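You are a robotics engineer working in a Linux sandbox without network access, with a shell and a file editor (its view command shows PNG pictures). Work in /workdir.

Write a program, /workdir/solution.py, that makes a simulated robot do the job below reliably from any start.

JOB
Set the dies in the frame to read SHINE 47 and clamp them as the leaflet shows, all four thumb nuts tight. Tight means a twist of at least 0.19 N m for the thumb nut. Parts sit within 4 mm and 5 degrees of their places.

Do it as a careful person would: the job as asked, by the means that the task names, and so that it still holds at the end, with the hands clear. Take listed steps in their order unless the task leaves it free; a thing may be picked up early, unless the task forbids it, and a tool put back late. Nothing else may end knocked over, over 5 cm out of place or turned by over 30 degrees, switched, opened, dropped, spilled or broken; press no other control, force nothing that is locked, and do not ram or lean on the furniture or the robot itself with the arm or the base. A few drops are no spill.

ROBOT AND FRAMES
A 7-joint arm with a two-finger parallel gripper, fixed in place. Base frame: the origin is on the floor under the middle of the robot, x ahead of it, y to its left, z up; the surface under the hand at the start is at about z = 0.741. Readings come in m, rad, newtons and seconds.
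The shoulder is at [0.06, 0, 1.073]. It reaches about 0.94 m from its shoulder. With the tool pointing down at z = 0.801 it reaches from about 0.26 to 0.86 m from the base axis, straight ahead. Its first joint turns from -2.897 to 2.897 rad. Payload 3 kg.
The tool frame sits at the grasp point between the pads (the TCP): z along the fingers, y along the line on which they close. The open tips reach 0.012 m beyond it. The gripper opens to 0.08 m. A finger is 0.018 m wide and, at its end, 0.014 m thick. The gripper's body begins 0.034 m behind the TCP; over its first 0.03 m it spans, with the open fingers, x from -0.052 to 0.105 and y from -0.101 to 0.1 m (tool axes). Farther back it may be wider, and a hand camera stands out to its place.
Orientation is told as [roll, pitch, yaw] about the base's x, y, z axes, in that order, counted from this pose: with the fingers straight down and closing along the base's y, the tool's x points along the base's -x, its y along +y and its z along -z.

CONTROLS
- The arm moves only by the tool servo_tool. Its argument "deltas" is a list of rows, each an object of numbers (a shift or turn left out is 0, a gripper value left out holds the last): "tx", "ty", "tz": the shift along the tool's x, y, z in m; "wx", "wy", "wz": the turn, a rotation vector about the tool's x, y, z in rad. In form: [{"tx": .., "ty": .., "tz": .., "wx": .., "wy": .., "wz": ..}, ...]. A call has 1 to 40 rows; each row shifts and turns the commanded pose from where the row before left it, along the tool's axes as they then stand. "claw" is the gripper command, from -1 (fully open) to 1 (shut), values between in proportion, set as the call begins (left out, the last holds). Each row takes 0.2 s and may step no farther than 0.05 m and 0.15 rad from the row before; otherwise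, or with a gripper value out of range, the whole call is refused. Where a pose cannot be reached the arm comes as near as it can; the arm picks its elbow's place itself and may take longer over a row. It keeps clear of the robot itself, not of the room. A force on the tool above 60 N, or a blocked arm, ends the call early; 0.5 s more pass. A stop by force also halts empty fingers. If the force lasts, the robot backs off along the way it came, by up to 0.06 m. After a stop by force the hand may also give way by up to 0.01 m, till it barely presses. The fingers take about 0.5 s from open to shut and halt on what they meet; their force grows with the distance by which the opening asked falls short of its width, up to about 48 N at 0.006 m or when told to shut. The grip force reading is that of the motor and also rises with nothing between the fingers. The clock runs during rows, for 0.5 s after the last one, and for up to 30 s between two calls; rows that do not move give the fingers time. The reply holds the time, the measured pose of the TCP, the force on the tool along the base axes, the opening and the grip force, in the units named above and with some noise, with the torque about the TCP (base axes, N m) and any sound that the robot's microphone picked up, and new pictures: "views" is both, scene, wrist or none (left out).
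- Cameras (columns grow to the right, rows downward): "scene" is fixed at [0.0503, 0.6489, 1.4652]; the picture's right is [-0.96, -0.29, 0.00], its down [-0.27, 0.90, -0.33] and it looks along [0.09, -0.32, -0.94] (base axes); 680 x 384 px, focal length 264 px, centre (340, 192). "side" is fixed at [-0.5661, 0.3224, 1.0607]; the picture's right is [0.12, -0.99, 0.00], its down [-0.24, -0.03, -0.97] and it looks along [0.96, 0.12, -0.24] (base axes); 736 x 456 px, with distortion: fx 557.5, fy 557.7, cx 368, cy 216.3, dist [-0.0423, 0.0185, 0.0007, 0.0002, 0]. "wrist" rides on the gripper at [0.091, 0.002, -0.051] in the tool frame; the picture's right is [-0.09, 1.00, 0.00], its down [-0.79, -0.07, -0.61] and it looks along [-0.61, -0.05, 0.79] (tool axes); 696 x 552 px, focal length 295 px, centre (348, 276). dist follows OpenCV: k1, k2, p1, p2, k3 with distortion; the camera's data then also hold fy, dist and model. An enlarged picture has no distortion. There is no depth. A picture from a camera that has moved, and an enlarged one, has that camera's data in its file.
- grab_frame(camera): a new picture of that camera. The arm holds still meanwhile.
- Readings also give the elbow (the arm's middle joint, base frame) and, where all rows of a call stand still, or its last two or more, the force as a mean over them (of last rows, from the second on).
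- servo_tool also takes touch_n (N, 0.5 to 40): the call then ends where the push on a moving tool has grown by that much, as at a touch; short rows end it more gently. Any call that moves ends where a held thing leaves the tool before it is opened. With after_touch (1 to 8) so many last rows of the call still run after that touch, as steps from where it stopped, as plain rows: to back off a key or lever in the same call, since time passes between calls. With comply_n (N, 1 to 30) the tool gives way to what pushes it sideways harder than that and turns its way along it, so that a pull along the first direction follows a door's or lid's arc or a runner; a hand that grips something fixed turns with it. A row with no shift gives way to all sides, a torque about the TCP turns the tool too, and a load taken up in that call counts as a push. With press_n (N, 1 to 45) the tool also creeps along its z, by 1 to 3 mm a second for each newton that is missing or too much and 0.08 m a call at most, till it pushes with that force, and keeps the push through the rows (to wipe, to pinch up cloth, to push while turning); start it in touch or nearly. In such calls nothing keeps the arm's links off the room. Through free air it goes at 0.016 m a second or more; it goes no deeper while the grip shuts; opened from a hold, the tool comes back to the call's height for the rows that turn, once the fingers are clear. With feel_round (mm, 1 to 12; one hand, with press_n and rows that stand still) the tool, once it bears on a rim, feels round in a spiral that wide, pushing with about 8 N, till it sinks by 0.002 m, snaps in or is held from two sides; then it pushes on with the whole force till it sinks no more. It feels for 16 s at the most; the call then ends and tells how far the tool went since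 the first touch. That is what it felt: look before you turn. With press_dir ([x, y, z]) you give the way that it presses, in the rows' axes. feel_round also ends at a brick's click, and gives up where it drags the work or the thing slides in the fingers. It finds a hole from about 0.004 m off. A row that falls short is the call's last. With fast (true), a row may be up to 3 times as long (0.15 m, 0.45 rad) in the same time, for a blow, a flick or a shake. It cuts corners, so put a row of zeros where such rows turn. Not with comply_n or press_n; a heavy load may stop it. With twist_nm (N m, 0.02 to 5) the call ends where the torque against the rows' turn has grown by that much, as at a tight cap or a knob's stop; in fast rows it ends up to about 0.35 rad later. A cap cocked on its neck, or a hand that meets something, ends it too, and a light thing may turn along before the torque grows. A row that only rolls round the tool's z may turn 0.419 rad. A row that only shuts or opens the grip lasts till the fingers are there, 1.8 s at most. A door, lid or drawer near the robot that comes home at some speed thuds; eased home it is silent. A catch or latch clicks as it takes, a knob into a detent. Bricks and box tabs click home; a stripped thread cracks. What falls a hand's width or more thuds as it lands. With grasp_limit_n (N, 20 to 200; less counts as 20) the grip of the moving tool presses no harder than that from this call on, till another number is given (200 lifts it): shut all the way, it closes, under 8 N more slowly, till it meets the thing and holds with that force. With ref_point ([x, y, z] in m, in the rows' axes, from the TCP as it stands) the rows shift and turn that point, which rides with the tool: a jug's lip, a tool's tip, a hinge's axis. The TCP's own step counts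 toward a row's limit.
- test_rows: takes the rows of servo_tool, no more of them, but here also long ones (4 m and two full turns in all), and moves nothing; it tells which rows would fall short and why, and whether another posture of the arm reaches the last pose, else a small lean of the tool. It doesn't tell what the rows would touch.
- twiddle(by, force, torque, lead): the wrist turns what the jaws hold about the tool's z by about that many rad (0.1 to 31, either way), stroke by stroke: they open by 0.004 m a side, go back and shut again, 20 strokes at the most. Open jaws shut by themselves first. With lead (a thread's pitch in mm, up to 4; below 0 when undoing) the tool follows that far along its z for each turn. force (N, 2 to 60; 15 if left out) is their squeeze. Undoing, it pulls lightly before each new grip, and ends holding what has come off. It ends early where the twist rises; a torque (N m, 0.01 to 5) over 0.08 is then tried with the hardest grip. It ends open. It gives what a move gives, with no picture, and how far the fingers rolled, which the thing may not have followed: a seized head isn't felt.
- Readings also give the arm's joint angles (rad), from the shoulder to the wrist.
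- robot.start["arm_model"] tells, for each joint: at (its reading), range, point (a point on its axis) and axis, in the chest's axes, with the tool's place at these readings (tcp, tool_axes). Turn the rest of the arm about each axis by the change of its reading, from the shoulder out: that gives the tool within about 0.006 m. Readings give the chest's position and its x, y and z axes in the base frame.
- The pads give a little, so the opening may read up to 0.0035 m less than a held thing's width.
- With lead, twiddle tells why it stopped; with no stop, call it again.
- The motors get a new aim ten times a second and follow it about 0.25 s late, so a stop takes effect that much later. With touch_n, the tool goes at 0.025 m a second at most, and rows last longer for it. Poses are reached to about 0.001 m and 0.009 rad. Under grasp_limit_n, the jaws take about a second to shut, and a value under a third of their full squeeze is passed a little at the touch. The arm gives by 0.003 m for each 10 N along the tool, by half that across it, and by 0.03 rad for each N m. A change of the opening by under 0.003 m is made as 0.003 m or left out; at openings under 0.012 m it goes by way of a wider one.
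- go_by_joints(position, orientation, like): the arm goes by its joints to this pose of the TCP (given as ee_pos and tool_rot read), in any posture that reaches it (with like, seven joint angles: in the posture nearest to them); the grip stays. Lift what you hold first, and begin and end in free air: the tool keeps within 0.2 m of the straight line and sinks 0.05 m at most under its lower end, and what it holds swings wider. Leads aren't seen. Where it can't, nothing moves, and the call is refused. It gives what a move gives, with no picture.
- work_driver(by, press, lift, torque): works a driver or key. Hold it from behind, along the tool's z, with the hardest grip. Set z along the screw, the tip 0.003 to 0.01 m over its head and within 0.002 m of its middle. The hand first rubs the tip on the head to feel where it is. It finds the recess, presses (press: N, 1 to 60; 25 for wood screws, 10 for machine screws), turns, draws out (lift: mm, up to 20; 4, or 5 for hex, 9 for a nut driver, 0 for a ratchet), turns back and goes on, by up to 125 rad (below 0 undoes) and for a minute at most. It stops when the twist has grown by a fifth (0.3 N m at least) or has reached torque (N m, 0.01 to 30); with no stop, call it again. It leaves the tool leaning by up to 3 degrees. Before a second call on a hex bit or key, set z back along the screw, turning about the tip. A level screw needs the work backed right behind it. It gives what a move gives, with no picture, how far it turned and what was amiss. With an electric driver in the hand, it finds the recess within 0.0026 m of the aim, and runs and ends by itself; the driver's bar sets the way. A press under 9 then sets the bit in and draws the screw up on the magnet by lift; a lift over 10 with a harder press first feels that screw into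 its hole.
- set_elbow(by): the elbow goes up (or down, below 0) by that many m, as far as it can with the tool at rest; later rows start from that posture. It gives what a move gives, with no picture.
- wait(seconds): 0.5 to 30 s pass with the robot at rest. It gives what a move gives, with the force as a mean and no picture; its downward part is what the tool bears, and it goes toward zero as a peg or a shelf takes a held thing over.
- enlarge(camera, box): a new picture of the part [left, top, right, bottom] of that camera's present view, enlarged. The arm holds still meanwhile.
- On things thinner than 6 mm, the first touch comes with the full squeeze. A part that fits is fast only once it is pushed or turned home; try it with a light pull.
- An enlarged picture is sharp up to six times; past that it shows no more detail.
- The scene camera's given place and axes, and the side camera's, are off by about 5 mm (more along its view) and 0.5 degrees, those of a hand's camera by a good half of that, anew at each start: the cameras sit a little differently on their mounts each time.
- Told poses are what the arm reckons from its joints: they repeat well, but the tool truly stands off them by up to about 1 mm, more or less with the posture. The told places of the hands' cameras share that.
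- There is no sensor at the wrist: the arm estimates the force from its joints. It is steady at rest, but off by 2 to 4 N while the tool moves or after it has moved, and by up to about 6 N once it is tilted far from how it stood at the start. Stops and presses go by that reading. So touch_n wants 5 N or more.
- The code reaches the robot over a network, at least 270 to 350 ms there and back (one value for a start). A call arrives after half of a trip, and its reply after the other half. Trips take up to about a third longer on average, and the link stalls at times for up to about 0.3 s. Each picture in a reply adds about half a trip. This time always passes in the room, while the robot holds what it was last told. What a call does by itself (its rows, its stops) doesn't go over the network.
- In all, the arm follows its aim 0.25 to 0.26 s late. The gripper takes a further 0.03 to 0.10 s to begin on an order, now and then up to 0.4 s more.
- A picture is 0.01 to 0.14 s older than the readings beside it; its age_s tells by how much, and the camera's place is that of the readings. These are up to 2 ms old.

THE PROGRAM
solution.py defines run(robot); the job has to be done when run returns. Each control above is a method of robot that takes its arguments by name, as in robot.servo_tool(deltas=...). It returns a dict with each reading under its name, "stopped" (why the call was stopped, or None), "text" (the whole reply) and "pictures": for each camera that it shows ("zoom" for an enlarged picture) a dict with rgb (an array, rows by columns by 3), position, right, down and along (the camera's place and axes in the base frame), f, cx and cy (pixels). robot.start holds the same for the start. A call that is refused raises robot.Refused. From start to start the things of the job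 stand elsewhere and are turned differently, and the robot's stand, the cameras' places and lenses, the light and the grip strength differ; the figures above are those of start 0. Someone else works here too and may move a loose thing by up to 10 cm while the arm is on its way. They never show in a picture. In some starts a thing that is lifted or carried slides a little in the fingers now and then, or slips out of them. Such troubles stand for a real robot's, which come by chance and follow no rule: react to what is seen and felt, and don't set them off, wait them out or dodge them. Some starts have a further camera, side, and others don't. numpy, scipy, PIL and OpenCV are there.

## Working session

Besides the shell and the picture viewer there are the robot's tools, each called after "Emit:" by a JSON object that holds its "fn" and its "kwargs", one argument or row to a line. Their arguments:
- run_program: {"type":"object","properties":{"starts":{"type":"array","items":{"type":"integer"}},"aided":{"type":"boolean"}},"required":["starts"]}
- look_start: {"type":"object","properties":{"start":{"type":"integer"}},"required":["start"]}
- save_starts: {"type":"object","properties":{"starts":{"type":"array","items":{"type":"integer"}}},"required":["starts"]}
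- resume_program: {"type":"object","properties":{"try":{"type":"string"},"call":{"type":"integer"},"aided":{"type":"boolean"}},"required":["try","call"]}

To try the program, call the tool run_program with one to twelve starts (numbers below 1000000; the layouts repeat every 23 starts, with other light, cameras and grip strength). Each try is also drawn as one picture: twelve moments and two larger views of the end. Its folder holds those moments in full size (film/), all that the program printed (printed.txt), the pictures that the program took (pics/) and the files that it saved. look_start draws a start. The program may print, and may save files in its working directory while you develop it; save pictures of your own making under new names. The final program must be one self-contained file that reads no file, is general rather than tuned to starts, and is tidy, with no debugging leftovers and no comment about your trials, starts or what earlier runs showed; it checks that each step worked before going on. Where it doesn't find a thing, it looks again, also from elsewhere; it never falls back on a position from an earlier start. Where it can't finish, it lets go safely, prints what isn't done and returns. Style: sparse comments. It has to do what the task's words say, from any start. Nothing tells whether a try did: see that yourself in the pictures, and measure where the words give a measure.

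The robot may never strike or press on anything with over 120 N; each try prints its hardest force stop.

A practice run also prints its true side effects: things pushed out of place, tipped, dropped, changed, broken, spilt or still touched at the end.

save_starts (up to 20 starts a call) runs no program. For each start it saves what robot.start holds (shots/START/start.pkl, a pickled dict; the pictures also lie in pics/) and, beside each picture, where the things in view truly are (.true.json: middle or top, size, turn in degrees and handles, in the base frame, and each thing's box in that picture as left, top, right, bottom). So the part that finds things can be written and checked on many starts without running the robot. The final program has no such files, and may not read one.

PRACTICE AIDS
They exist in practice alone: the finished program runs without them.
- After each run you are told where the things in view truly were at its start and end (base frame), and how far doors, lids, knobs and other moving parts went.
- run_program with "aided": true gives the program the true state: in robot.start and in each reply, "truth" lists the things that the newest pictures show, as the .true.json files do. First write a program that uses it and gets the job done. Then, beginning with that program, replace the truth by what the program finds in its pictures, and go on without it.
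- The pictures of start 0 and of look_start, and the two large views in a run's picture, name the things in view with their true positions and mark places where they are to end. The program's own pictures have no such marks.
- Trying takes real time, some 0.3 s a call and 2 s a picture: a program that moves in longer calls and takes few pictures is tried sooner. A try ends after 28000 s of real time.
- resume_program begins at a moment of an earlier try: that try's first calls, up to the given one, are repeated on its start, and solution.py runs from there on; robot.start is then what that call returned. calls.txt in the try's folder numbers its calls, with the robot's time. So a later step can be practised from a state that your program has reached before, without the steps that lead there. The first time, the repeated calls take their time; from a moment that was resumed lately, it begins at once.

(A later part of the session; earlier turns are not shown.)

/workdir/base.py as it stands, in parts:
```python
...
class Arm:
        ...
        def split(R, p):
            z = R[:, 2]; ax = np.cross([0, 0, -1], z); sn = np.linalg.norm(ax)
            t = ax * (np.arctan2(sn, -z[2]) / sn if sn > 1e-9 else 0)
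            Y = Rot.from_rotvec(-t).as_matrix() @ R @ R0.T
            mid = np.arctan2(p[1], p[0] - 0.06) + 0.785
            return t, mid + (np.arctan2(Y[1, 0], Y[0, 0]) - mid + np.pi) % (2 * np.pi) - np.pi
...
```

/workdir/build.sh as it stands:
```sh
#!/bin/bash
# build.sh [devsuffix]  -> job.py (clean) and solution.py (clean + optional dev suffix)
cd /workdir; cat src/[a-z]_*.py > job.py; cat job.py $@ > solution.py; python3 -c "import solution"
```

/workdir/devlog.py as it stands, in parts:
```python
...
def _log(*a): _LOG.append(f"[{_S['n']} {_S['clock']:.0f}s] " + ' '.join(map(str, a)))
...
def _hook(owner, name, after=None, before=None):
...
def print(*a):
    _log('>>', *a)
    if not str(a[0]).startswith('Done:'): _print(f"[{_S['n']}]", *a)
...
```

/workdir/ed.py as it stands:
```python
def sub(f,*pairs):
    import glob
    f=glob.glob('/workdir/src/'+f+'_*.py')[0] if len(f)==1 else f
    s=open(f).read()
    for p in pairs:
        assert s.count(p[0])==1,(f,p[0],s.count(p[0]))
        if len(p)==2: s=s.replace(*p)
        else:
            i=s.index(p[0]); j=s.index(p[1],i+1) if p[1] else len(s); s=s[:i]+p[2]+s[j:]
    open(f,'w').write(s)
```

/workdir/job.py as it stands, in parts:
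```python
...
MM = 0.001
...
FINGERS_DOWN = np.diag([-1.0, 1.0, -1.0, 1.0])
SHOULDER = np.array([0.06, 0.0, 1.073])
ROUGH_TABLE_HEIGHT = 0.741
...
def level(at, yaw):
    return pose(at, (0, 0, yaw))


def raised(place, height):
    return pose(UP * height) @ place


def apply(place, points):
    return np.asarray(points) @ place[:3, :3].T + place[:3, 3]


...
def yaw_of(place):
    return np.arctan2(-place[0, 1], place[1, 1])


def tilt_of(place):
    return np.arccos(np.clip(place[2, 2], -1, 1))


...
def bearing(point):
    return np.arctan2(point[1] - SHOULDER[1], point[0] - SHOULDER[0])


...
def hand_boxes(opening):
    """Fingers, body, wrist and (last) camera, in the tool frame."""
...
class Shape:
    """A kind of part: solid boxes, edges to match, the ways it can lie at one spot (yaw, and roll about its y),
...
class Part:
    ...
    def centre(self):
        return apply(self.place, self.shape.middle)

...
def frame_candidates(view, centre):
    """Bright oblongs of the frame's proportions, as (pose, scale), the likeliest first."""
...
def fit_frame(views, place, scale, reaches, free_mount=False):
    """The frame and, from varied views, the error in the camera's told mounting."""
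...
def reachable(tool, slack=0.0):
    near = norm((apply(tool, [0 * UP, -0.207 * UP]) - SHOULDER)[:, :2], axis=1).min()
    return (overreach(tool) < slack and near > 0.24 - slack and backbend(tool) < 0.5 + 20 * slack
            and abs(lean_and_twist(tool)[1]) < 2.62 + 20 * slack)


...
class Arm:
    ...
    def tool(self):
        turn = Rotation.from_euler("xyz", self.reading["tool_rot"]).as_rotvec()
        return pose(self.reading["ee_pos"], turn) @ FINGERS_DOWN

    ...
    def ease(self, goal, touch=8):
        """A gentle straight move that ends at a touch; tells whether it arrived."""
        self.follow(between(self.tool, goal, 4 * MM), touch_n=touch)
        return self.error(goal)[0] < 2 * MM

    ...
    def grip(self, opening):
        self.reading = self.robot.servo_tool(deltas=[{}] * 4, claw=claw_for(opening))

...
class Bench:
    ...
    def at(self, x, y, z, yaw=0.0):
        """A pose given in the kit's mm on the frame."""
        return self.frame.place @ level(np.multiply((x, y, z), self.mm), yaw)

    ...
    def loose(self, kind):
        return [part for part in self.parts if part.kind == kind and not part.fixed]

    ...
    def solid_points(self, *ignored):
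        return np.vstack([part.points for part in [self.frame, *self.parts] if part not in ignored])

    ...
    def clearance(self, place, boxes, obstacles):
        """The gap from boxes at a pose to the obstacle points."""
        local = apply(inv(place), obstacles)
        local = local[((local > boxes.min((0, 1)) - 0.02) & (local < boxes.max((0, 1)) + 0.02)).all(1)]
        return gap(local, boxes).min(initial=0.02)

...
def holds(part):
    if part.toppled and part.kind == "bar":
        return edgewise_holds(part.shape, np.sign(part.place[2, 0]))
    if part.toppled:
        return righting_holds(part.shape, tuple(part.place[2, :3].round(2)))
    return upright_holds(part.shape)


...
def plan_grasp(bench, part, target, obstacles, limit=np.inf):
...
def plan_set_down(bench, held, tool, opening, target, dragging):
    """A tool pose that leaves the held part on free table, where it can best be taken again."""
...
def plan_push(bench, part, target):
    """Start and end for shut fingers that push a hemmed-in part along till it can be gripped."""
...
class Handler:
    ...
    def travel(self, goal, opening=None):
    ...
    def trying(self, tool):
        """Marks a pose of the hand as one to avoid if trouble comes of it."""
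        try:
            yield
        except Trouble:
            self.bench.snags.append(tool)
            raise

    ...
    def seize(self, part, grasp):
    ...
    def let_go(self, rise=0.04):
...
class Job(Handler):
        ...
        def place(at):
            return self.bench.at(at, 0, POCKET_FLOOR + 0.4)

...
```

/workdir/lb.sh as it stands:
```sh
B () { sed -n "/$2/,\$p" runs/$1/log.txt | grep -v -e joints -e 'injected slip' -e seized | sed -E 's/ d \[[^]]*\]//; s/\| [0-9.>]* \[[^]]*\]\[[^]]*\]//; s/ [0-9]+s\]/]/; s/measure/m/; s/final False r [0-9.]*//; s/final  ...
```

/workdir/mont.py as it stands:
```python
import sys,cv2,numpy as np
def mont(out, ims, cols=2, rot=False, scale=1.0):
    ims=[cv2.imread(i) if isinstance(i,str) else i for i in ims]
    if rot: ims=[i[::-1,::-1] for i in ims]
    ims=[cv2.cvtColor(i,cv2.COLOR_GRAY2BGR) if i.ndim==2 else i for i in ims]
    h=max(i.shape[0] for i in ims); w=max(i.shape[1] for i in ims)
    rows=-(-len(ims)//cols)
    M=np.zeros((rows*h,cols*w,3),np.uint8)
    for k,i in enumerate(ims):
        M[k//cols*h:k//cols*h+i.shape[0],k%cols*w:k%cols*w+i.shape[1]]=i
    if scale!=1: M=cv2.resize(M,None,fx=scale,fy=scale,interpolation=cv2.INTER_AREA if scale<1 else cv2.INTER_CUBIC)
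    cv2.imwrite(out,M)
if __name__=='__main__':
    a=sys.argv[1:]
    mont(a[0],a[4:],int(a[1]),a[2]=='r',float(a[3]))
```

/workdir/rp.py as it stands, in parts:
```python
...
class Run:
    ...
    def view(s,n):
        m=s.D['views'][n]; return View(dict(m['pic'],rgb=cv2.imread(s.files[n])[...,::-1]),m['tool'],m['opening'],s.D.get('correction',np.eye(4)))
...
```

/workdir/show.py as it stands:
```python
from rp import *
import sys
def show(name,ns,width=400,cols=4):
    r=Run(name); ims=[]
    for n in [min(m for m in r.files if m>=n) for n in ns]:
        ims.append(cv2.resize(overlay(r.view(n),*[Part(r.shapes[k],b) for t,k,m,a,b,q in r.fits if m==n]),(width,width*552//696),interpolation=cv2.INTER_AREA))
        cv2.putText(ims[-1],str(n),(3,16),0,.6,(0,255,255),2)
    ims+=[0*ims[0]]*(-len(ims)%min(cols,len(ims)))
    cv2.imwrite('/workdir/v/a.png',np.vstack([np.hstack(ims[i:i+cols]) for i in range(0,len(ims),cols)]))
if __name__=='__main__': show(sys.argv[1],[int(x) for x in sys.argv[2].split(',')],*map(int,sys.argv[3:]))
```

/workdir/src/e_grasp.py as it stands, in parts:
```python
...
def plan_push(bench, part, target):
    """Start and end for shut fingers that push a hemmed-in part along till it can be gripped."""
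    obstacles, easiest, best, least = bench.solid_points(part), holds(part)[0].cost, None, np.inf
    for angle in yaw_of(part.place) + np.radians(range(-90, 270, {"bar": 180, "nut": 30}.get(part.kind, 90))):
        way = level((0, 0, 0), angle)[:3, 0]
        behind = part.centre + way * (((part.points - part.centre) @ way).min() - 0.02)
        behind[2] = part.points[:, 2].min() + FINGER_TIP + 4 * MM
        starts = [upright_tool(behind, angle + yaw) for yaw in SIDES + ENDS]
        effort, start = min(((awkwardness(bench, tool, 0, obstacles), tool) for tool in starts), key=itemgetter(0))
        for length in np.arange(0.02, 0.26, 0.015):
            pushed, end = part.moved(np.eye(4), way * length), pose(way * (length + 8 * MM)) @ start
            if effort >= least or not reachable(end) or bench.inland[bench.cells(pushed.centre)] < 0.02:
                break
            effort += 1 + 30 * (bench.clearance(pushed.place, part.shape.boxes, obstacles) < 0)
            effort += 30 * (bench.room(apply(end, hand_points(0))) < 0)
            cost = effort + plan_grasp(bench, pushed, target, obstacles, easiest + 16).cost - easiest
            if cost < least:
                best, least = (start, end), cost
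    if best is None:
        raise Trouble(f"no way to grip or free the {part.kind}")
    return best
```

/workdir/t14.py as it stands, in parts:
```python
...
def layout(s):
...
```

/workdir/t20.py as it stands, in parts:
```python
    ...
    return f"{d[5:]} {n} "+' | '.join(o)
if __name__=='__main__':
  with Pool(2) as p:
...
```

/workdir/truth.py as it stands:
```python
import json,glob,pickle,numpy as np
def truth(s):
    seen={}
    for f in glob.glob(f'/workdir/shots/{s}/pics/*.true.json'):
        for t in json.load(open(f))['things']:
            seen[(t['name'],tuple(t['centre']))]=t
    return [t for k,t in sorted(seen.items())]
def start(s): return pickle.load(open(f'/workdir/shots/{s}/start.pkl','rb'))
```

Emit:
{"fn": "run_program", "kwargs": {
  "starts": [21,7],
  "aided": true
}}

```text
start 21: the program ran to its end; ended at 221 s after 100 calls; force stops 0; side effects: none; picture: runs/035_start21/film.png
truly, at the start (base frame, m): letter s die middle [0.223, 0.782, 0.741], turned 105.0 degrees; letter h die middle [0.139, 0.67, 0.741], turned 106.0 degrees; letter i die middle [0.103, 0.539, 0.741], turned 63.0 degrees; letter n die middle [0.562, 0.243, 0.741], turned -136.0 degrees; letter e die middle [0.464, 0.205, 0.741], turned -22.0 degrees; die spacer middle [0.718, 0.442, 0.741], turned 141.0 degrees; figure four die middle [-0.013, 0.536, 0.741], turned 44.0 degrees; figure seven die middle [0.725, 0.27, 0.741], turned -67.0 degrees; clamp bar middle [0.227, 0.322, 0.735], turned 139.0 degrees; clamp bar middle [0.327, 0.361, 0.735], turned -48.0 degrees; thumb nut middle [0.495, 0.458, 0.739], turned -132.0 degrees; thumb nut middle [0.461, 0.53, 0.739], turned -41.0 degrees; thumb nut middle [0.307, 0.608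, 0.739], turned 1.0 degrees; thumb nut middle [0.491, 0.138, 0.739], turned -130.0 degrees; figure one die middle [0.603, 0.127, 0.741], turned -23.0 degrees
truly, at the end (base frame, m): letter s die middle [0.223, 0.782, 0.741], turned 105.0 degrees; letter h die middle [0.139, 0.67, 0.741], turned 106.0 degrees; letter i die middle [0.103, 0.539, 0.741], turned 63.0 degrees; letter n die middle [0.562, 0.243, 0.741], turned -136.0 degrees; letter e die middle [0.464, 0.205, 0.741], turned -22.0 degrees; die spacer middle [0.718, 0.442, 0.741], turned 141.0 degrees; figure four die middle [-0.013, 0.536, 0.741], turned 44.0 degrees; figure seven die middle [0.725, 0.27, 0.741], turned -67.0 degrees; clamp bar middle [0.227, 0.322, 0.735], turned 139.0 degrees; clamp bar middle [0.329, 0.361, 0.735], turned -49.0 degrees; thumb nut middle [0.495, 0.458, 0.739], turned -132.0 degrees; thumb nut middle [0.461, 0.53, 0.739], turned -41.0 degrees; thumb nut middle [0.307, 0.608, 0.739], turned 1.0 degrees; thumb nut middle [0.491, 0.138, 0.739], turned -130.0 degrees; leaflet middle [0.533, 0.7, 0.86], turned -34.0 degrees
50 tilt 0.0 q 0.99 low 39.9 [-0.3, -0.3, -1.7] 65.9
50 tilt 0.0 q 0.99 low 39.7 [-0.5, -0.6, -0.6] 66.1
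100 tilt 0.2 q 1.0 low 40.0 [-0.6, 0.2, -1.5] 65.7
100 tilt 0.1 q 1.0 low 39.7 [0.4, -0.2, -1.8] 65.2
150 tilt 0.4 q 0.95 low 37.9 [-1.5, -0.3, -1.1] 66.3
150 tilt 0.9 q 0.96 low 35.4 [-0.1, -1.2, -0.7] 65.8

start 7: the program ran to its end; ended at 257 s after 105 calls; force stops 0; side effects: none; picture: runs/035_start7/film.png
truly, at the start (base frame, m): letter s die middle [0.586, 0.495, 0.744], turned 169.0 degrees; letter h die middle [0.018, 0.657, 0.744], turned -48.0 degrees; letter i die middle [-0.057, 0.564, 0.744], turned 140.0 degrees; letter n die middle [0.67, 0.534, 0.744], turned -8.0 degrees; letter e die middle [0.541, 0.258, 0.744], turned 7.0 degrees; die spacer middle [0.575, 0.596, 0.744], turned 159.0 degrees; figure four die middle [0.138, 0.608, 0.744], turned -158.0 degrees; figure seven die middle [0.251, 0.601, 0.744], turned 86.0 degrees; clamp bar middle [0.262, 0.254, 0.739], turned -8.0 degrees; clamp bar middle [0.303, 0.336, 0.739], turned -11.0 degrees; thumb nut middle [0.444, 0.544, 0.742], turned -168.0 degrees; thumb nut middle [0.526, 0.548, 0.742], turned -13.0 degrees; thumb nut middle [0.337, 0.542, 0.742], turned -56.0 degrees; thumb nut middle [0.587, 0.362, 0.742], turned -41.0 degrees; letter f die middle [-0.014, 0.4, 0.744], turned -48.0 degrees
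truly, at the end (base frame, m): letter s die middle [0.586, 0.495, 0.744], turned 169.0 degrees; letter h die middle [0.018, 0.657, 0.744], turned -48.0 degrees; letter i die middle [-0.057, 0.564, 0.744], turned 140.0 degrees; letter n die middle [0.67, 0.534, 0.744], turned -8.0 degrees; letter e die middle [0.541, 0.258, 0.744], turned 7.0 degrees; die spacer middle [0.575, 0.596, 0.744], turned 159.0 degrees; figure four die middle [0.138, 0.608, 0.744], turned -158.0 degrees; figure seven die middle [0.251, 0.601, 0.744], turned 86.0 degrees; clamp bar middle [0.262, 0.254, 0.739], turned -8.0 degrees; clamp bar middle [0.302, 0.335, 0.739], turned -11.0 degrees; thumb nut middle [0.444, 0.544, 0.742], turned -168.0 degrees; thumb nut middle [0.526, 0.548, 0.742], turned -13.0 degrees; thumb nut middle [0.337, 0.542, 0.742], turned -56.0 degrees; thumb nut middle [0.587, 0.362, 0.742], turned -41.0 degrees; leaflet middle [0.32, 0.783, 0.869], turned -7.0 degrees; letter f die middle [-0.014, 0.4, 0.744], turned -48.0 degrees
50 tilt 0.5 q 1.0 low 38.3 [-2.2, -0.2, -2.7] 61.7
50 tilt 0.5 q 1.0 low 37.9 [-2.0, -1.3, -1.3] 62.5
100 tilt 0.9 q 0.98 low 35.8 [-1.6, -2.6, -2.5] 62.3
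100 tilt 1.1 q 0.98 low 34.0 [0.3, -1.9, -1.2] 62.3
150 tilt 3.5 q 1.0 low 21.5 [-0.5, 0.8, -3.6] 62.5
150 tilt 3.6 q 0.98 low 21.1 [-0.7, -0.9, 1.5] 62.1
```

```bash
cd /workdir && grep -H 'grasp bar.*False' runs/0[12]*/log.txt | cut -c6-130 | head -20; cat > t22.py <<'E'
from t14 import *
for s in range(23):
    b=layout(s); b.parts=[p for p in b.parts if p.kind in ('bar','nut','F','1')]; o=[]
    bars=sorted(b.loose('bar'),key=lambda p:-norm(p.centre[:2]))
    for p in bars:
        t=b.at(0,0,28,np.pi/2)
        o.append(f"{apply(inv(b.frame.place),p.centre)[1]*1e3:.0f}: {plan_grasp(b,p,t,b.solid_points(p)).cost:.0f}/{plan_grasp(b,p,t,b.solid_points(*bars)).cost:.0f}")
    print(s,*o,end=' | ')
E
timeout 300 python3 t22.py
```

```text
012_start0/log.txt:[319 583s]  grasp bar cost 18.0 final False r 0.587 [-157.6    0.    17.5] yaw 0.0 tilt 14.9
017_start1/log.txt:[298 556s]  grasp bar cost 13.3 final False r 0.589 [-140.1    0.    15.3] yaw 180.0 tilt 0.0
017_start9/log.txt:[250 499s]  grasp bar cost 20.6 final False r 0.536 [146.4   0.   16.5] yaw 0.0 tilt 7.4
017_start9/log.txt:[280 614s]  grasp bar cost 18.2 final False r 0.536 [148.    0.   15.5] yaw 0.0 tilt 0.0
017_start9/log.txt:[290 637s]  grasp bar cost 13.2 final False r 0.540 [-148.     0.    15.5] yaw 0.0 tilt 0.0
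024_start1/log.txt:[277 518s]  grasp bar cost 13.8 final False r 0.590 [-140.     0.    15.3] yaw 180.0 tilt 0.0
024_start9/log.txt:[244 496s]  grasp bar cost 13.2 final False r 0.540 [-148.     0.    15.5] yaw -0.0 tilt 0.0
025_start13/log.txt:[211 386s]  grasp bar cost 13.1 final False r 0.605 [160.6   0.   15.7] yaw -0.0 tilt 0.0
025_start13/log.txt:[227 435s]  grasp bar cost 13.1 final False r 0.605 [160.6   0.   15.7] yaw -0.0 tilt 0.0
025_start13/log.txt:[288 655s]  grasp bar cost 13.1 final False r 0.605 [160.6   0.   15.7] yaw -0.0 tilt 0.0
025_start13/log.txt:[299 691s]  grasp bar cost 13.1 final False r 0.606 [160.6   0.   15.7] yaw -0.0 tilt 0.0
025_start13/log.txt:[318 757s]  grasp bar cost 13.1 final False r 0.603 [160.6   0.   15.7] yaw -0.0 tilt 0.0
025_start13/log.txt:[357 901s]  grasp bar cost 21.8 final False r 0.600 [163.7   0.   17.7] yaw -0.0 tilt 14.9
025_start13/log.txt:[368 939s]  grasp bar cost 13.1 final False r 0.603 [160.6   0.   15.7] yaw -0.0 tilt 0.0
025_start13/log.txt:[379 971s]  grasp bar cost 13.1 final False r 0.606 [160.6   0.   15.7] yaw -0.0 tilt 0.0
025_start13/log.txt:[410 1079s]  grasp bar cost 13.1 final False r 0.606 [160.6   0.   15.7] yaw -0.0 tilt 0.0
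028_start13/log.txt:[278 497s]  grasp bar cost 28.5 final False r 0.484 [166.5   0.   18.6] yaw -0.0 tilt 29.8
028_start13/log.txt:[316 594s]  grasp bar cost 13.1 final False r 0.465 [160.6   0.   15.7] yaw -0.0 tilt 0.0
028_start16/log.txt:[290 531s]  grasp bar cost 12.0 final False r 0.536 [95.   0.  15.3] yaw -0.0 tilt 0.0
028_start17/log.txt:[272 501s]  grasp bar cost 13.1 final False r 0.440 [-161.8    0.    15.8] yaw -0.0 tilt 0.0
0 -102: 0/0 -173: 0/0 | 1 -79: 15/15 -177: 0/0 | 2 -87: 2/2 -146: 0/0 | 3 -94: 0/0 -172: 0/0 | 4 -112: 0/0 -173: 0/0 | 5 -117: 0/0 -170: 0/0 | 6 -94: 2/2 -192: 0/0 | 7 -109: 0/0 -195: 0/0 | 8 -101: 0/0 -172: 0/0 | 9 -77: inf/inf -146: 0/0 | 10 -111: 0/0 -169: 0/0 | 11 -100: 0/0 -149: 0/0 | 12 -112: 0/0 -196: 0/0 | 13 -89: 22/22 -163: 0/0 | 14 -94: 2/2 -145: 0/0 | 15 -94: 0/0 -183: 0/0 | 16 -82: 12/12 -172: 0/0 | 17 -75: 13/13 -142: 0/0 | 18 -182: 0/0 -201: 0/0 | 19 -103: 0/0 -168: 0/0 | 20 -82: 13/13 -179: 0/0 | 21 -93: 1/1 -186: 0/0 | 22 -154: 0/0 -210: 0/0 | 
```

```bash
cd /workdir && . ./lb.sh; B 032_start9 'laying the back bar' 16; cat > t22.py <<'E'
from t14 import *
for s in (9,13):
    b=layout(s); b.parts=[p for p in b.parts if p.kind in ('bar','nut','F','1')]
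    p=max(b.loose('bar'),key=lambda p:norm(p.centre[:2])); L=inv(b.frame.place)@p.place; print(L[:3,3]*1e3,np.degrees(yaw_of(L)),b.mm)
    for g in holds(p):
        if g.hold[2,2]<-.999 and abs(g.hold[1,3])>.09: 
            t=p.place@g.hold; print(round(g.hold[1,3],3),reachable(t),round(1e3*b.clearance(t,hand_boxes(g.opening+.006),b.solid_points(p)),1),end='; ')
    print()
E
timeout 300 python3 t22.py
```

```text
[312] >> Done: laying the back bar
[315] m bar [ 12. -75.9 0.2] yaw -176.2 tilt 0.0 q 0.85 
[315] grasp bar cost 35.5 [155.2 0. 18.5] yaw -0.0 tilt 37.2
[317] m bar [ 12. -75.9 0.3] yaw -176.2 tilt 0.0 q 1.00 
[322] ease True [-0.1 -0.7 -0.7] [3.0, 0.9, 2.1]
[324] set down [ 5.2 -97.1 0.4] yaw -176.3 tilt 0.2
[327] m bar [ 6.2 -96.9 0.3] yaw -176.2 tilt 0.0 q 0.88
[327] grasp bar cost 0.1 F [ 0. 0. 15.5] yaw -0.0 tilt 0.0
[329] m bar [ 6.5 -97. -0.3] yaw -176.2 tilt 0.0 q 1.00
[334] INJECT drop bar [ 2.1 -60. 49.6] yaw -178.6 tilt 0.1
[342] scan + bar[ 3.3 -86.4 -0.4]t0q0.92 - bar[ 1.8 -60.4 69. ]t0q1.00
[345] m bar [ 3.3 -86.8 0.1] yaw -177.9 tilt 0.0 q 0.87
[345] grasp bar cost 13.8 [49.3 0. 15.5] yaw -0.0 tilt 0.0
[347] m bar [ 3.3 -86.9 0. ] yaw -177.9 tilt 0.0 q 1.00
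[353] set down [ -3.5 -94.3 0.2] yaw -178.0 tilt 0.2
[356] m bar [ -3.2 -94.2 0.3] yaw -178.0 tilt 0.0 q 0.87

[ 12.43 -76.67   0.  ] 93.30522022095491 0.0009862267815996316
-0.099 True -6.5; 0.099 True -0.8; -0.099 True -6.5; 0.099 True -0.8; -0.148 True -5.7; 0.148 True -3.8; -0.148 True -5.7; 0.148 True -3.8; 
[ -4.18 -88.9    0.  ] 91.33544372777916 0.0010703651057049955
-0.107 True -1.9; 0.107 True -0.4; -0.107 True -1.9; 0.107 True -0.4; -0.161 True -6.7; 0.161 True -2.2; -0.161 True -6.7; 0.161 True -2.2; 
```

```bash
cd /workdir && cat > e.py <<'E'
from ed import sub
sub('e',
('ALONG_BAR = range(-150, 151, 50)','ALONG_BAR = range(-150, 151, 30)'),
('((13 * MM, 0), (6 * MM, 2))','((13 * MM, 0), (6 * MM, 2), (3.5 * MM, 7))'))
sub('c',
('''    @property
    def joints(self):''','''    @property
    def squeezing(self):
        return self.reading["finger_force"] > 10

    @property
    def joints(self):'''))
sub('g',
('''        self.arm.grip(self.arm.opening + 9 * MM)
''','''        if held or self.arm.squeezing:
            self.arm.grip(self.arm.opening + 9 * MM)
'''),
('''        """Leaves the held part where''','''        part = self.let_go(rise=0)''',
'''        """Leaves the held part where it can be taken properly.
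        A bar held far off its middle droops, so it is dragged there if the way is free."""
        arm, bench = self.arm, self.bench
        lever, height = abs(arm.held.centre[0]), apply(arm.tool, arm.held.points)[:, 2].min() - bench.height
        for dragging in (True, False) if lever > 0.07 and height < 3 * MM else (False,):
            if (goal := plan_set_down(bench, arm.held, arm.tool, arm.opening, target, dragging)) is not None:
                break
        if goal is None:
            arm.ease(raised(arm.tool, -height))
        elif dragging:
            arm.ease(raised(goal, 0.5 * MM), touch=15)
        else:
            if lever > 0.07:
                arm.ease(raised(arm.tool, 0.06), touch=20)
            self.travel(raised(goal, 0.06 if lever > 0.07 else 0.015))
            arm.ease(goal)
'''),
('''        with self.trying(part.place @ grasp.skew @ grasp.hold):
            self.seize(part, grasp)
        if not grasp.final:
''','''        with self.trying(tool := part.place @ grasp.skew @ grasp.hold):
            self.seize(part, grasp)
        if not grasp.final:
            self.bench.snags.append(tool)
'''))
E
python3 e.py && ./build.sh devlog.py; grep -h -o 'finger_force[^,]*' runs/029_start32/calls.txt | head -3; cat > t22.py <<'E'
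from t14 import *
rng=np.random.default_rng(0)
for s in (9,13,1,16,17,20):
    b=layout(s); b.parts=[p for p in b.parts if p.kind in ('bar','nut','F','1')]
    bars=sorted(b.loose('bar'),key=lambda p:-norm(p.centre[:2])); p=bars[0]; bars[1].place=b.at(0,43,16.5,np.pi/2); t=b.at(0,-43,28,np.pi/2); o=[]
    for k in range(6):
        g=plan_grasp(b,p,t,b.solid_points(p)); t0=time.time()
        if g.hold is None:
            try: a,e=plan_push(b,p,t); o.append(f'push{norm((a-e)[:3,3])*1e3:.0f}')
            except Trouble: o.append('NONE')
        else:
            b.parts.remove(p); goal=plan_set_down(b,Part(p.shape,inv(g.hold)),p.place@g.hold,.02,t,abs(g.hold[1,3])>.07); b.parts.append(p)
            o.append(f"{g.cost:.0f}@{g.hold[1,3]*1e3:.0f}/{np.degrees(tilt_of(g.hold@FINGERS_DOWN)):.0f}"+('!' if goal is None else ''))
        yaw=rng.uniform(-.05,.05); p.place=b.at(rng.uniform(-50,50),-rng.uniform(66,76)-abs(yaw)*158,0,np.pi/2+yaw)
    print(s,*o)
E
timeout 500 python3 t22.py; grep -n '^28[4-9]\|^ *28[4-9]' runs/032_start3/calls.txt | cut -c1-120
```

```text
9 38@155/37 push223 13@-148/0 push178 28@-154/30 13@148/0
13 22@128/0 push43 21@-164/15 push43 21@159/7 push43
1 15@-140/0 18@-140/0 push193 push208 21@140/0 15@-140/0
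16 12@86/0 24@147/22 33@150/37 28@149/30 push178 13@-143/0
17 13@-162/0 13@-162/0 push238 19@163/7 push223 push193
20 13@153/0 13@-153/0 13@-153/0 13@-153/0 push208 13@-153/0
284:284 606.0 s servo_tool
285:285 607.8 s servo_tool
286:286 609.3 s servo_tool
287:287 611.1 s servo_tool
288:288 612.8 s servo_tool
289:289 614.7 s servo_tool
```

```bash
cd /workdir && sed -i 's/effort += 1 + 30 \* (bench.clearance(pushed/effort += 2 + 30 * (bench.clearance(pushed/' src/e_grasp.py && cat > x7.py <<'E'

STEPS=[s for s in STEPS if 'nut' not in s[0]]
_hook(Handler, 'tip_over', lambda *a: _log('TIP OVER'))
E
./build.sh devlog.py x7.py
```

```text
(no output)
```

Emit:
{"fn": "resume_program", "kwargs": {
  "try": "032_start3",
  "call": 289,
  "aided": true
}}

```text
start 3: the program ran to its end; ended at 1609 s after 378 calls; force stops 0; side effects: none; picture: runs/036_start3/film.png
truly, at the start (base frame, m): letter s die middle [0.126, 0.528, 0.753], turned 160.0 degrees; letter h die middle [0.402, 0.611, 0.753], turned -39.0 degrees; letter i die middle [0.236, 0.586, 0.753], turned 134.0 degrees; letter n die middle [0.336, 0.749, 0.753], turned 97.0 degrees; letter e die middle [0.537, 0.182, 0.753], turned 130.0 degrees; die spacer middle [0.516, 0.039, 0.753], turned 122.0 degrees; figure four die middle [0.755, 0.183, 0.753], turned -73.0 degrees; figure seven die middle [0.642, 0.173, 0.753], turned -34.0 degrees; clamp bar middle [0.392, 0.179, 0.747], turned 117.0 degrees; clamp bar middle [0.319, 0.398, 0.747], turned -61.0 degrees; thumb nut middle [0.426, 0.523, 0.751], turned -34.0 degrees; thumb nut middle [0.632, 0.356, 0.751], turned -77.0 degrees; thumb nut middle [0.498, 0.519, 0.751], turned 15.0 degrees; thumb nut middle [0.469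, 0.481, 0.751], turned -35.0 degrees; letter f die middle [0.124, 0.683, 0.753], turned -49.0 degrees
truly, at the end (base frame, m): letter s die middle [0.376, 0.477, 0.761], turned 128.0 degrees; letter h die middle [0.396, 0.451, 0.761], turned -52.0 degrees; letter i die middle [0.417, 0.425, 0.761], turned 128.0 degrees; letter n die middle [0.437, 0.399, 0.761], turned 128.0 degrees; letter e die middle [0.458, 0.372, 0.761], turned -52.0 degrees; die spacer middle [0.475, 0.351, 0.761], turned 128.0 degrees; figure four die middle [0.493, 0.329, 0.761], turned -52.0 degrees; figure seven die middle [0.513, 0.303, 0.761], turned -52.0 degrees; clamp bar middle [0.416, 0.292, 0.752], turned 127.0 degrees; clamp bar middle [0.317, 0.397, 0.747], turned -61.0 degrees; thumb nut middle [0.426, 0.528, 0.751], turned -31.0 degrees; thumb nut middle [0.632, 0.356, 0.751], turned -77.0 degrees; thumb nut middle [0.503, 0.521, 0.751], turned 10.0 degrees; thumb nut middle [0.504, 0.493, 0.751], turned -37.0 degrees; letter f die middle [0.124, 0.683, 0.753], turned -49.0 degrees
[57] S: the S is not to be found; trying again
[82] S: the S is not to be found; trying again
[113] S: the S is not to be found; trying again
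[144] S: the S is not to be found; trying again
[171] S: the S is not to be found; trying again
[198] S: the S is not to be found; trying again
[229] S: the S is not to be found; trying again
[256] S: the S is not to be found; trying again
[285] S: the S is not to be found; trying again
[314] S: the S is not to be found; trying again
[343] S: the S is not to be found; trying again
[376] S: the S is not to be found; trying again
[376] Stopped: no success with the S. Not done: setting S, setting H, setting I, setting N, setting E, setting 4, setting 7, closing up 47, setting the spacer, checking the row, laying the back bar, laying the front bar
```

Emit:
{"fn": "resume_program", "kwargs": {
  "try": "032_start14",
  "call": 288,
  "aided": true
}}

```text
start 14: the program ran to its end; ended at 806 s after 131 calls; force stops 0; side effects: none; picture: runs/037_start14/film.png
truly, at the start (base frame, m): letter s die middle [0.594, 0.048, 0.751], turned 34.0 degrees; letter h die middle [0.821, 0.119, 0.751], turned 31.0 degrees; letter i die middle [0.856, 0.329, 0.751], turned 144.0 degrees; letter n die middle [0.347, 0.704, 0.751], turned 164.0 degrees; letter e die middle [0.664, 0.164, 0.751], turned -147.0 degrees; die spacer middle [0.277, 0.422, 0.751], turned 49.0 degrees; figure four die middle [0.407, 0.582, 0.751], turned -62.0 degrees; figure seven die middle [0.437, 0.679, 0.751], turned -110.0 degrees; clamp bar middle [0.456, 0.241, 0.745], turned -47.0 degrees; clamp bar middle [0.503, 0.267, 0.745], turned -50.0 degrees; thumb nut middle [0.689, 0.243, 0.749], turned 147.0 degrees; thumb nut middle [0.727, 0.299, 0.749], turned -114.0 degrees; thumb nut middle [0.754, 0.205, 0.749], turned 59.0 degrees; thumb nut middle [0.619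, 0.464, 0.749], turned -12.0 degrees; figure one die middle [0.755, 0.06, 0.751], turned -65.0 degrees
truly, at the end (base frame, m): letter s die middle [0.448, 0.459, 0.759], turned 134.0 degrees; letter h die middle [0.472, 0.433, 0.759], turned 134.0 degrees; letter i die middle [0.496, 0.408, 0.759], turned 134.0 degrees; letter n die middle [0.52, 0.383, 0.759], turned 134.0 degrees; letter e die middle [0.545, 0.358, 0.759], turned -46.0 degrees; die spacer middle [0.564, 0.338, 0.759], turned 134.0 degrees; figure four die middle [0.586, 0.316, 0.759], turned -46.0 degrees; figure seven die middle [0.61, 0.291, 0.759], turned -46.0 degrees; clamp bar middle [0.561, 0.405, 0.762], turned -46.0 degrees; clamp bar middle [0.497, 0.344, 0.762], turned -46.0 degrees; thumb nut middle [0.689, 0.243, 0.749], turned 147.0 degrees; thumb nut middle [0.727, 0.299, 0.749], turned -114.0 degrees; thumb nut middle [0.754, 0.205, 0.749], turned 59.0 degrees; thumb nut middle [0.619, 0.464, 0.749], turned -12.0 degrees; leaflet middle [0.689, 0.667, 0.866], turned -42.0 degrees
```

Emit:
{"fn": "resume_program", "kwargs": {
  "try": "032_start21",
  "call": 217,
  "aided": true
}}

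```text
start 21: the program ran to its end; ended at 522 s after 68 calls; force stops 0; side effects: none; picture: runs/038_start21/film.png
truly, at the start (base frame, m): letter s die middle [0.223, 0.782, 0.741], turned 105.0 degrees; letter h die middle [0.139, 0.67, 0.741], turned 106.0 degrees; letter i die middle [0.103, 0.539, 0.741], turned 63.0 degrees; letter n die middle [0.562, 0.243, 0.741], turned -136.0 degrees; letter e die middle [0.464, 0.205, 0.741], turned -22.0 degrees; die spacer middle [0.718, 0.442, 0.741], turned 141.0 degrees; figure four die middle [-0.013, 0.536, 0.741], turned 44.0 degrees; figure seven die middle [0.725, 0.27, 0.741], turned -67.0 degrees; clamp bar middle [0.227, 0.322, 0.735], turned 139.0 degrees; clamp bar middle [0.327, 0.361, 0.735], turned -48.0 degrees; thumb nut middle [0.495, 0.458, 0.739], turned -132.0 degrees; thumb nut middle [0.461, 0.53, 0.739], turned -41.0 degrees; thumb nut middle [0.307, 0.608, 0.739], turned 1.0 degrees; thumb nut middle [0.491, 0.138, 0.739], turned -130.0 degrees; figure one die middle [0.603, 0.127, 0.741], turned -23.0 degrees
truly, at the end (base frame, m): letter s die middle [0.275, 0.522, 0.749], turned 141.0 degrees; letter h die middle [0.3, 0.5, 0.749], turned 141.0 degrees; letter i die middle [0.327, 0.48, 0.749], turned 141.0 degrees; letter n die middle [0.353, 0.458, 0.749], turned -39.0 degrees; letter e die middle [0.379, 0.437, 0.749], turned -38.0 degrees; die spacer middle [0.637, 0.326, 0.741], turned -31.0 degrees; figure four die middle [0.424, 0.403, 0.749], turned -39.0 degrees; figure seven die middle [0.45, 0.382, 0.749], turned -39.0 degrees; clamp bar middle [0.227, 0.322, 0.735], turned 139.0 degrees; clamp bar middle [0.327, 0.361, 0.735], turned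 -48.0 degrees; thumb nut middle [0.495, 0.458, 0.739], turned -132.0 degrees; thumb nut middle [0.461, 0.53, 0.739], turned -41.0 degrees; thumb nut middle [0.307, 0.608, 0.739], turned 1.0 degrees; thumb nut middle [0.491, 0.138, 0.739], turned -130.0 degrees
[68] Stopped: the frame is not to be found. Not done: setting S, setting H, setting I, setting N, setting E, setting 4, setting 7, closing up 47, setting the spacer, checking the row, laying the back bar, laying the front bar
```

```bash
cd /workdir; grep -h ' frame ' runs/036_start3/log.txt runs/032_start3/log.txt runs/037_start14/log.txt runs/032_start14/log.txt runs/032_start21/log.txt | cut -c1-170; . ./lb.sh; B 036_start3 ' frame ' 6 200; cat > t22.py <<'E'
from rp import *
r=Run('038_start21'); true=Run('032_start21'); ims=[]
for n in sorted(r.files)[:14]:
    v=r.view(n)
    if v.tool[2,3]<1.1: continue
    c=apply(level((*SHOULDER[:2],ROUGH_TABLE_HEIGHT),bearing(v.tool[:3,3])),(.58,0,0)); o=[]
    for place,scale in frame_candidates(v,c):
        f,_=fit_frame([v],place,scale,(14,10,7,5,3)); o.append(f"{apply(inv(true.frame),f.place[:3,3])*1e3} S{f.shape.mm/MM:.2f} q{f.score:.2f}")
    print(n,*o[:3])
E
timeout 300 python3 t22.py
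```

```text
[35 682s] frame [-315.9 1079.9  729.2] yaw -52.09 S 0.9497 q 0.82 cal [ 0.2  2.  -0.3] [-5.2 -1.7  1.9] parts 
[42 60s] frame [444.8 389.8 742.6] yaw -51.90 S 0.9792 q 0.95 cal [-2.2  1.3  5.2] [ 2.3  5.1 -2. ] parts 147EFHINSbbnnnns
[46 626s] frame [529.  374.8 739.9] yaw -46.08 S 1.0244 q 0.85 cal [-4.2 -0.3  1.2] [ 0.8 -4.3 -4.6] parts 147EFHINSbnnnns
[48 68s] frame [529.  374.8 740. ] yaw -46.10 S 1.0242 q 0.99 cal [-4.2 -0.1  1.1] [ 1.  -4.1 -4.5] parts 147EFHINSbbnnnns
[42 61s] frame [362.7 451.3 730.4] yaw -38.57 S 0.9868 q 0.98 cal [0.2 0.3 1.1] [-0.6 -6.3 -2.2] parts 147EFHINSbbnnnns
[35] frame [-315.9 1079.9 729.2] yaw -52.09 S 0.9497 q 0.82 cal [ 0.2 2. -0.3] [-5.2 -1.7 1.9] parts 
[53] scan + spacer[ 500.2 -113.8 0. ]t0q0.64 - 
[57] >> S: the S is not to be found; trying again
[61] servo_tool {'claw': -1.0} -> stopped in row 11: the arm was blocked (arm near the robot's [-0.4607, 0.6158, 0.9162] [0.1, 1.1, -0.3] w 0.0798 
[66] scan + - spacer[ 500.2 -113.8 0. ]t0q0.64
[68] scan + S[ 526.5 -209.4 20. ]t180q0.67 - 

4 [-0.1 -7.  12.2] S0.97 q0.53 [ 382.  -295.6   10.4] S0.96 q0.49 [ 398.7 -296.1   11.5] S0.91 q0.27
6 [497.3 431.6  10.6] S0.86 q0.00
8 [ -4.  -19.8  10.9] S0.96 q0.60 [ 95.1 438.6  10.3] S0.90 q0.26 [ 99.2 440.3  10.3] S0.89 q0.25
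10
12 [-186.4  481.4    8.8] S0.77 q0.30
14
16 [-977.9 -194.6   10.6] S0.90 q0.00 [-978.5 -200.    10.6] S0.90 q0.00 [-978.7 -189.3   10.6] S0.91 q0.00
18 [282.3 -86.6  10. ] S0.85 q0.09
20 [  62.6 -496.6   10.8] S1.11 q0.17 [  62.6 -496.6   10.8] S1.11 q0.17 [  62.6 -496.6   10.8] S1.11 q0.17
22
24
26
29
```

```bash
cd /workdir && cat > t24.py <<'E'
# margin of the frame finder in the first sweep
from rp import *
import sys
from multiprocessing import Pool
def one(d):
    cv2.setNumThreads(1)
    try: r=Run(d.split('/')[1]); r.frame
    except Exception: return ''
    good=[];bad=[(0,0)]
    for n,c,rad,_ in r.D['scans']:
        if rad<.3: break
        v=r.view(n); g=[0]
        for place,scale in frame_candidates(v,c):
            f,_=fit_frame([v],place,scale,(14,10,7,5,3)); q=f.score-abs(np.log(f.shape.mm/MM))**2*8
            if norm((f.place-r.frame)[:2,3])<.025: g.append(q)
            else: bad.append((q,norm((f.centre-SHOULDER)[:2])))
        good.append(max(g))
    return f"{d[5:].replace('_start',':')} r{norm((r.frame[:3,3]-SHOULDER)[:2]):.2f} "+' '.join(f'{q:.2f}' for q in sorted(good)[::-1][:3])+' false %.2f@%.1f'%max(bad)
if __name__=='__main__':
  with Pool(2) as p: print(' | '.join(filter(None,p.map(one,sorted(sum((glob.glob('runs/'+a) for a in sys.argv[1:]),[]))))))
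E
OMP_NUM_THREADS=1 timeout 570 python3 t24.py '024*' '025*' '028*' '029*' '031*' '032*'
```

```text
024:0 r0.55 0.99 0.99 0.99 false 0.74@0.5 | 024:1 r0.63 0.97 0.97 0.97 false 0.68@0.6 | 024:4 r0.52 0.98 0.98 0.98 false 0.59@0.9 | 024:5 r0.57 1.00 1.00 0.98 false 0.00@0.0 | 024:6 r0.53 0.99 0.98 0.98 false 0.83@1.0 | 024:7 r0.51 1.00 0.99 0.99 false 0.09@1.0 | 024:8 r0.59 0.96 0.95 0.93 false 0.02@0.9 | 024:9 r0.61 0.98 0.97 0.43 false 0.59@0.4 | 025:11 r0.52 0.99 0.99 0.98 false 0.00@0.0 | 025:12 r0.59 1.00 1.00 1.00 false 0.42@0.8 | 025:13 r0.56 0.97 0.97 0.96 false 0.74@0.6 | 025:14 r0.60 1.00 1.00 1.00 false 0.53@0.6 | 025:15 r0.54 0.94 0.94 0.93 false 0.56@1.0 | 025:5 r0.57 1.00 1.00 0.99 false 0.00@0.0 | 025:7 r0.51 1.00 0.99 0.96 false 0.06@1.0 | 025:8 r0.59 0.96 0.95 0.94 false 0.00@0.0 | 028:12 r0.59 1.00 1.00 1.00 false 0.13@0.8 | 028:13 r0.56 0.97 0.97 0.96 false 0.77@0.6 | 028:16 r0.62 0.99 0.99 0.99 false 0.74@0.4 | 028:17 r0.52 0.97 0.97 0.97 false 0.00@0.0 | 029:32 r0.61 0.98 0.98 0.67 false 0.77@0.5 | 029:34 r0.52 1.00 0.99 0.99 false 0.00@0.0 | 029:35 r0.59 1.00 1.00 1.00 false 0.75@1.0 | 029:40 r0.52 0.99 0.98 0.97 false 0.67@0.5 | 029:41 r0.64 1.00 1.00 0.99 false 0.74@0.6 | 029:42 r0.66 0.99 0.99 0.99 false 0.31@0.8 | 029:43 r0.54 0.99 0.99 0.98 false 0.32@0.6 | 029:44 r0.54 0.99 0.99 0.99 false 0.74@0.9 | 031:10 r0.55 0.97 0.97 0.97 false 0.00@0.0 | 031:14 r0.60 1.00 1.00 1.00 false 0.34@1.0 | 031:17 r0.52 0.98 0.97 0.97 false 0.00@0.0 | 031:18 r0.64 1.00 1.00 1.00 false 0.74@0.6 | 031:2 r0.55 0.97 0.97 0.97 false 0.12@0.8 | 031:20 r0.54 0.99 0.99 0.99 false 0.75@0.5 | 031:21 r0.54 0.99 0.99 0.99 false 0.72@0.5 | 031:6 r0.53 0.99 0.98 0.98 false 0.80@1.0 | 032:1 r0.63 0.97 0.97 0.97 false 0.70@1.0 | 032:11 r0.52 0.99 0.99 0.99 false 0.00@0.0 | 032:14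 r0.60 1.00 1.00 0.99 false 0.32@1.0 | 032:19 r0.66 0.99 0.99 0.99 false 0.32@0.4 | 032:21 r0.54 0.99 0.99 0.99 false 0.57@0.5 | 032:3 r0.55 1.00 0.99 0.98 false 0.28@0.6 | 032:7 r0.51 1.00 0.99 0.96 false 0.10@1.0 | 032:9 r0.61 0.98 0.97 0.42 false 0.59@0.4
```

```bash
cd /workdir && cat > e.py <<'E'
from ed import sub
sub('f',
('''            if found.score > (frame.score if frame else 0.85):''','''            if found.score > (frame.score if frame else 0.85) and norm((found.centre - SHOULDER)[:2]) < 0.82:'''))
E
python3 e.py; cat > mkhint.py <<'E'
# mkhint.py RUN... -> hint.py (dev only: lets resumed tries skip finding the filled frame)
from rp import *
import sys
H={}
for n in sys.argv[1:]:
    D=Run(n).D; H[round(float(D['views'][min(D['views'])]['pic']['f']),2)]=(D['frame'].tolist(),float(D['scale']),D['correction'].tolist())
assert len(H)==len(sys.argv)-1
open('hint.py','w').write(f'''
_H={H!r}
def _hint(v): return _H[round(float(v.focal),2)]
def frame_candidates(v,c): return [(None,None)]
def fit_frame(views,*a,**k):
    T,s,c=_hint(views[0]); return Part(Shape('frame',s),np.array(T),1.0),np.array(c)
CALIBRATION_POSES=()
''')
E
python3 mkhint.py 032_start3 032_start21 032_start11 && ./build.sh devlog.py x7.py hint.py
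```

```text
(no output)
```

Emit:
{"fn": "resume_program", "kwargs": {
  "try": "032_start3",
  "call": 289,
  "aided": true
}}

```text
start 3: the program ran to its end; ended at 1108 s after 230 calls; force stops 0; side effects: none; picture: runs/039_start3/film.png
truly, at the start (base frame, m): letter s die middle [0.126, 0.528, 0.753], turned 160.0 degrees; letter h die middle [0.402, 0.611, 0.753], turned -39.0 degrees; letter i die middle [0.236, 0.586, 0.753], turned 134.0 degrees; letter n die middle [0.336, 0.749, 0.753], turned 97.0 degrees; letter e die middle [0.537, 0.182, 0.753], turned 130.0 degrees; die spacer middle [0.516, 0.039, 0.753], turned 122.0 degrees; figure four die middle [0.755, 0.183, 0.753], turned -73.0 degrees; figure seven die middle [0.642, 0.173, 0.753], turned -34.0 degrees; clamp bar middle [0.392, 0.179, 0.747], turned 117.0 degrees; clamp bar middle [0.319, 0.398, 0.747], turned -61.0 degrees; thumb nut middle [0.426, 0.523, 0.751], turned -34.0 degrees; thumb nut middle [0.632, 0.356, 0.751], turned -77.0 degrees; thumb nut middle [0.498, 0.519, 0.751], turned 15.0 degrees; thumb nut middle [0.469, 0.481, 0.751], turned -35.0 degrees; letter f die middle [0.124, 0.683, 0.753], turned -49.0 degrees
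truly, at the end (base frame, m): letter s die middle [0.376, 0.477, 0.761], turned 128.0 degrees; letter h die middle [0.396, 0.451, 0.761], turned -52.0 degrees; letter i die middle [0.417, 0.425, 0.761], turned 128.0 degrees; letter n die middle [0.437, 0.399, 0.761], turned 128.0 degrees; letter e die middle [0.458, 0.373, 0.761], turned -52.0 degrees; die spacer middle [0.474, 0.352, 0.761], turned 128.0 degrees; figure four die middle [0.492, 0.328, 0.761], turned -52.0 degrees; figure seven die middle [0.513, 0.303, 0.761], turned -52.0 degrees; clamp bar middle [0.255, 0.422, 0.752], turned 138.0 degrees; clamp bar middle [0.477, 0.416, 0.763], turned -52.0 degrees; thumb nut middle [0.426, 0.528, 0.751], turned -31.0 degrees; thumb nut middle [0.632, 0.356, 0.751], turned -77.0 degrees; thumb nut middle [0.503, 0.521, 0.751], turned 10.0 degrees; thumb nut middle [0.504, 0.493, 0.751], turned -37.0 degrees; leaflet middle [0.697, 0.614, 0.883], turned -51.0 degrees
[82] bar: the bar lies otherwise than it seemed; trying again
[110] bar: the bar slipped out; trying again
[147] bar: the bar lies otherwise than it seemed; trying again
[168] bar: the bar lies otherwise than it seemed; trying again
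[188] bar: the bar lies otherwise than it seemed; trying again
[208] bar: the bar lies otherwise than it seemed; trying again
[228] bar: the bar lies otherwise than it seemed; trying again
[228] Stopped: no success with the bar. Not done: laying the front bar
```

Emit:
{"fn": "resume_program", "kwargs": {
  "try": "032_start21",
  "call": 217,
  "aided": true
}}

```text
start 21: the program ran to its end; ended at 704 s after 145 calls; force stops 0; side effects: none; picture: runs/040_start21/film.png
truly, at the start (base frame, m): letter s die middle [0.223, 0.782, 0.741], turned 105.0 degrees; letter h die middle [0.139, 0.67, 0.741], turned 106.0 degrees; letter i die middle [0.103, 0.539, 0.741], turned 63.0 degrees; letter n die middle [0.562, 0.243, 0.741], turned -136.0 degrees; letter e die middle [0.464, 0.205, 0.741], turned -22.0 degrees; die spacer middle [0.718, 0.442, 0.741], turned 141.0 degrees; figure four die middle [-0.013, 0.536, 0.741], turned 44.0 degrees; figure seven die middle [0.725, 0.27, 0.741], turned -67.0 degrees; clamp bar middle [0.227, 0.322, 0.735], turned 139.0 degrees; clamp bar middle [0.327, 0.361, 0.735], turned -48.0 degrees; thumb nut middle [0.495, 0.458, 0.739], turned -132.0 degrees; thumb nut middle [0.461, 0.53, 0.739], turned -41.0 degrees; thumb nut middle [0.307, 0.608, 0.739], turned 1.0 degrees; thumb nut middle [0.491, 0.138, 0.739], turned -130.0 degrees; figure one die middle [0.603, 0.127, 0.741], turned -23.0 degrees
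truly, at the end (base frame, m): letter s die middle [0.275, 0.522, 0.749], turned 141.0 degrees; letter h die middle [0.3, 0.5, 0.749], turned 141.0 degrees; letter i die middle [0.327, 0.48, 0.749], turned 141.0 degrees; letter n die middle [0.353, 0.458, 0.749], turned -39.0 degrees; letter e die middle [0.379, 0.437, 0.749], turned -38.0 degrees; die spacer middle [0.402, 0.42, 0.749], turned 141.0 degrees; figure four die middle [0.423, 0.403, 0.749], turned -38.0 degrees; figure seven die middle [0.45, 0.382, 0.749], turned -39.0 degrees; clamp bar middle [0.335, 0.418, 0.751], turned 142.0 degrees; clamp bar middle [0.389, 0.485, 0.751], turned -39.0 degrees; thumb nut middle [0.495, 0.458, 0.739], turned -132.0 degrees; thumb nut middle [0.461, 0.53, 0.739], turned -41.0 degrees; thumb nut middle [0.307, 0.608, 0.739], turned 1.0 degrees; thumb nut middle [0.491, 0.138, 0.739], turned -130.0 degrees; leaflet middle [0.533, 0.7, 0.86], turned -34.0 degrees
```

```bash
cd /workdir && . ./lb.sh; B 039_start3 '^.11[0-9] ' 30 140; python3 show.py 039_start3 145,147 460 2
```

```text
[110] servo_tool {} -> stopped in row 5: the held thing left the tool; the commande [0.3277, 0.3363, 0.7795] [0.8, 1.4, -0.2] w 0.0 
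[110] >> bar: the bar slipped out; trying again
[115] scan + bar[ -0.6 -147.4 9.9]t90q0.94 - bar[ -1.4 -132.7 24.7]t90q1.00
[116] m bar [ -0.3 -147.5 10.1] yaw 84.3 tilt 90.0 q 0.95
[116] grasp bar cost 10.0 [-12. 0. 4.9] yaw 45.0 tilt 90.0
[118] m bar [ -0.3 -147.7 9.9] yaw 84.3 tilt 90.0 q 0.93
[127] TIP OVER
[128] set down [ -23.7 -129. 10.1] yaw 84.4 tilt 90.0
[130] scan + bar[ -24.4 -145.7 10.1]t90q0.95 - bar[ -23.7 -129. 10.1]t90q1.00
[131] m bar [ -24.2 -145.8 10.2] yaw 84.4 tilt 90.0 q 0.89
[131] grasp bar cost 10.0 [-12. 0. 4.9] yaw 45.0 tilt 90.0
[133] m bar [ -24.3 -146.3 9.9] yaw 84.4 tilt 90.0 q 0.92
[141] TIP OVER
[142] set down [ -47.8 -127.3 10.3] yaw 84.5 tilt 90.1
[144] scan + bar[ -49.8 -144.8 10. ]t90q0.97 - bar[ -47.8 -127.3 10.3]t90q1.00
[145] m bar [ -49.5 -144.7 10.1] yaw 84.5 tilt 90.0 q 0.87
[145] grasp bar cost 10.0 [-12. 0. 4.9] yaw 45.0 tilt 90.0
[147] m bar [ -48.6 -135.4 10. ] yaw 84.5 tilt 90.0 q 1.00
[147] >> bar: the bar lies otherwise than it seemed; trying again
[151] m bar [ -49.3 -145.3 9.4] yaw 84.6 tilt 90.0 q 0.65
[151] m bar [ -49.4 -145.3 9.4] yaw 84.6 tilt 90.0 q 0.65
[151] grasp bar cost 10.6 [-12. 29.4 4.9] yaw 45.0 tilt 90.0
[153] m bar [ -49.3 -145. 10. ] yaw 84.5 tilt 90.0 q 0.97
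[162] TIP OVER
[163] set down [ -72.9 -125.6 10.2] yaw 84.5 tilt 90.1
[165] scan + bar[ -73.6 -141.2 10.1]t90q0.97 - bar[ -72.9 -125.6 10.2]t90q1.00
[166] m bar [ -73.2 -141.2 10.1] yaw 88.1 tilt 90.0 q 0.89
[166] grasp bar cost 10.0 [-12. 0. 4.9] yaw 45.0 tilt 90.0
[168] m bar [ -72.9 -132. 10. ] yaw 88.1 tilt 90.0 q 1.00
[168] >> bar: the bar lies otherwise than it seemed; trying again
```

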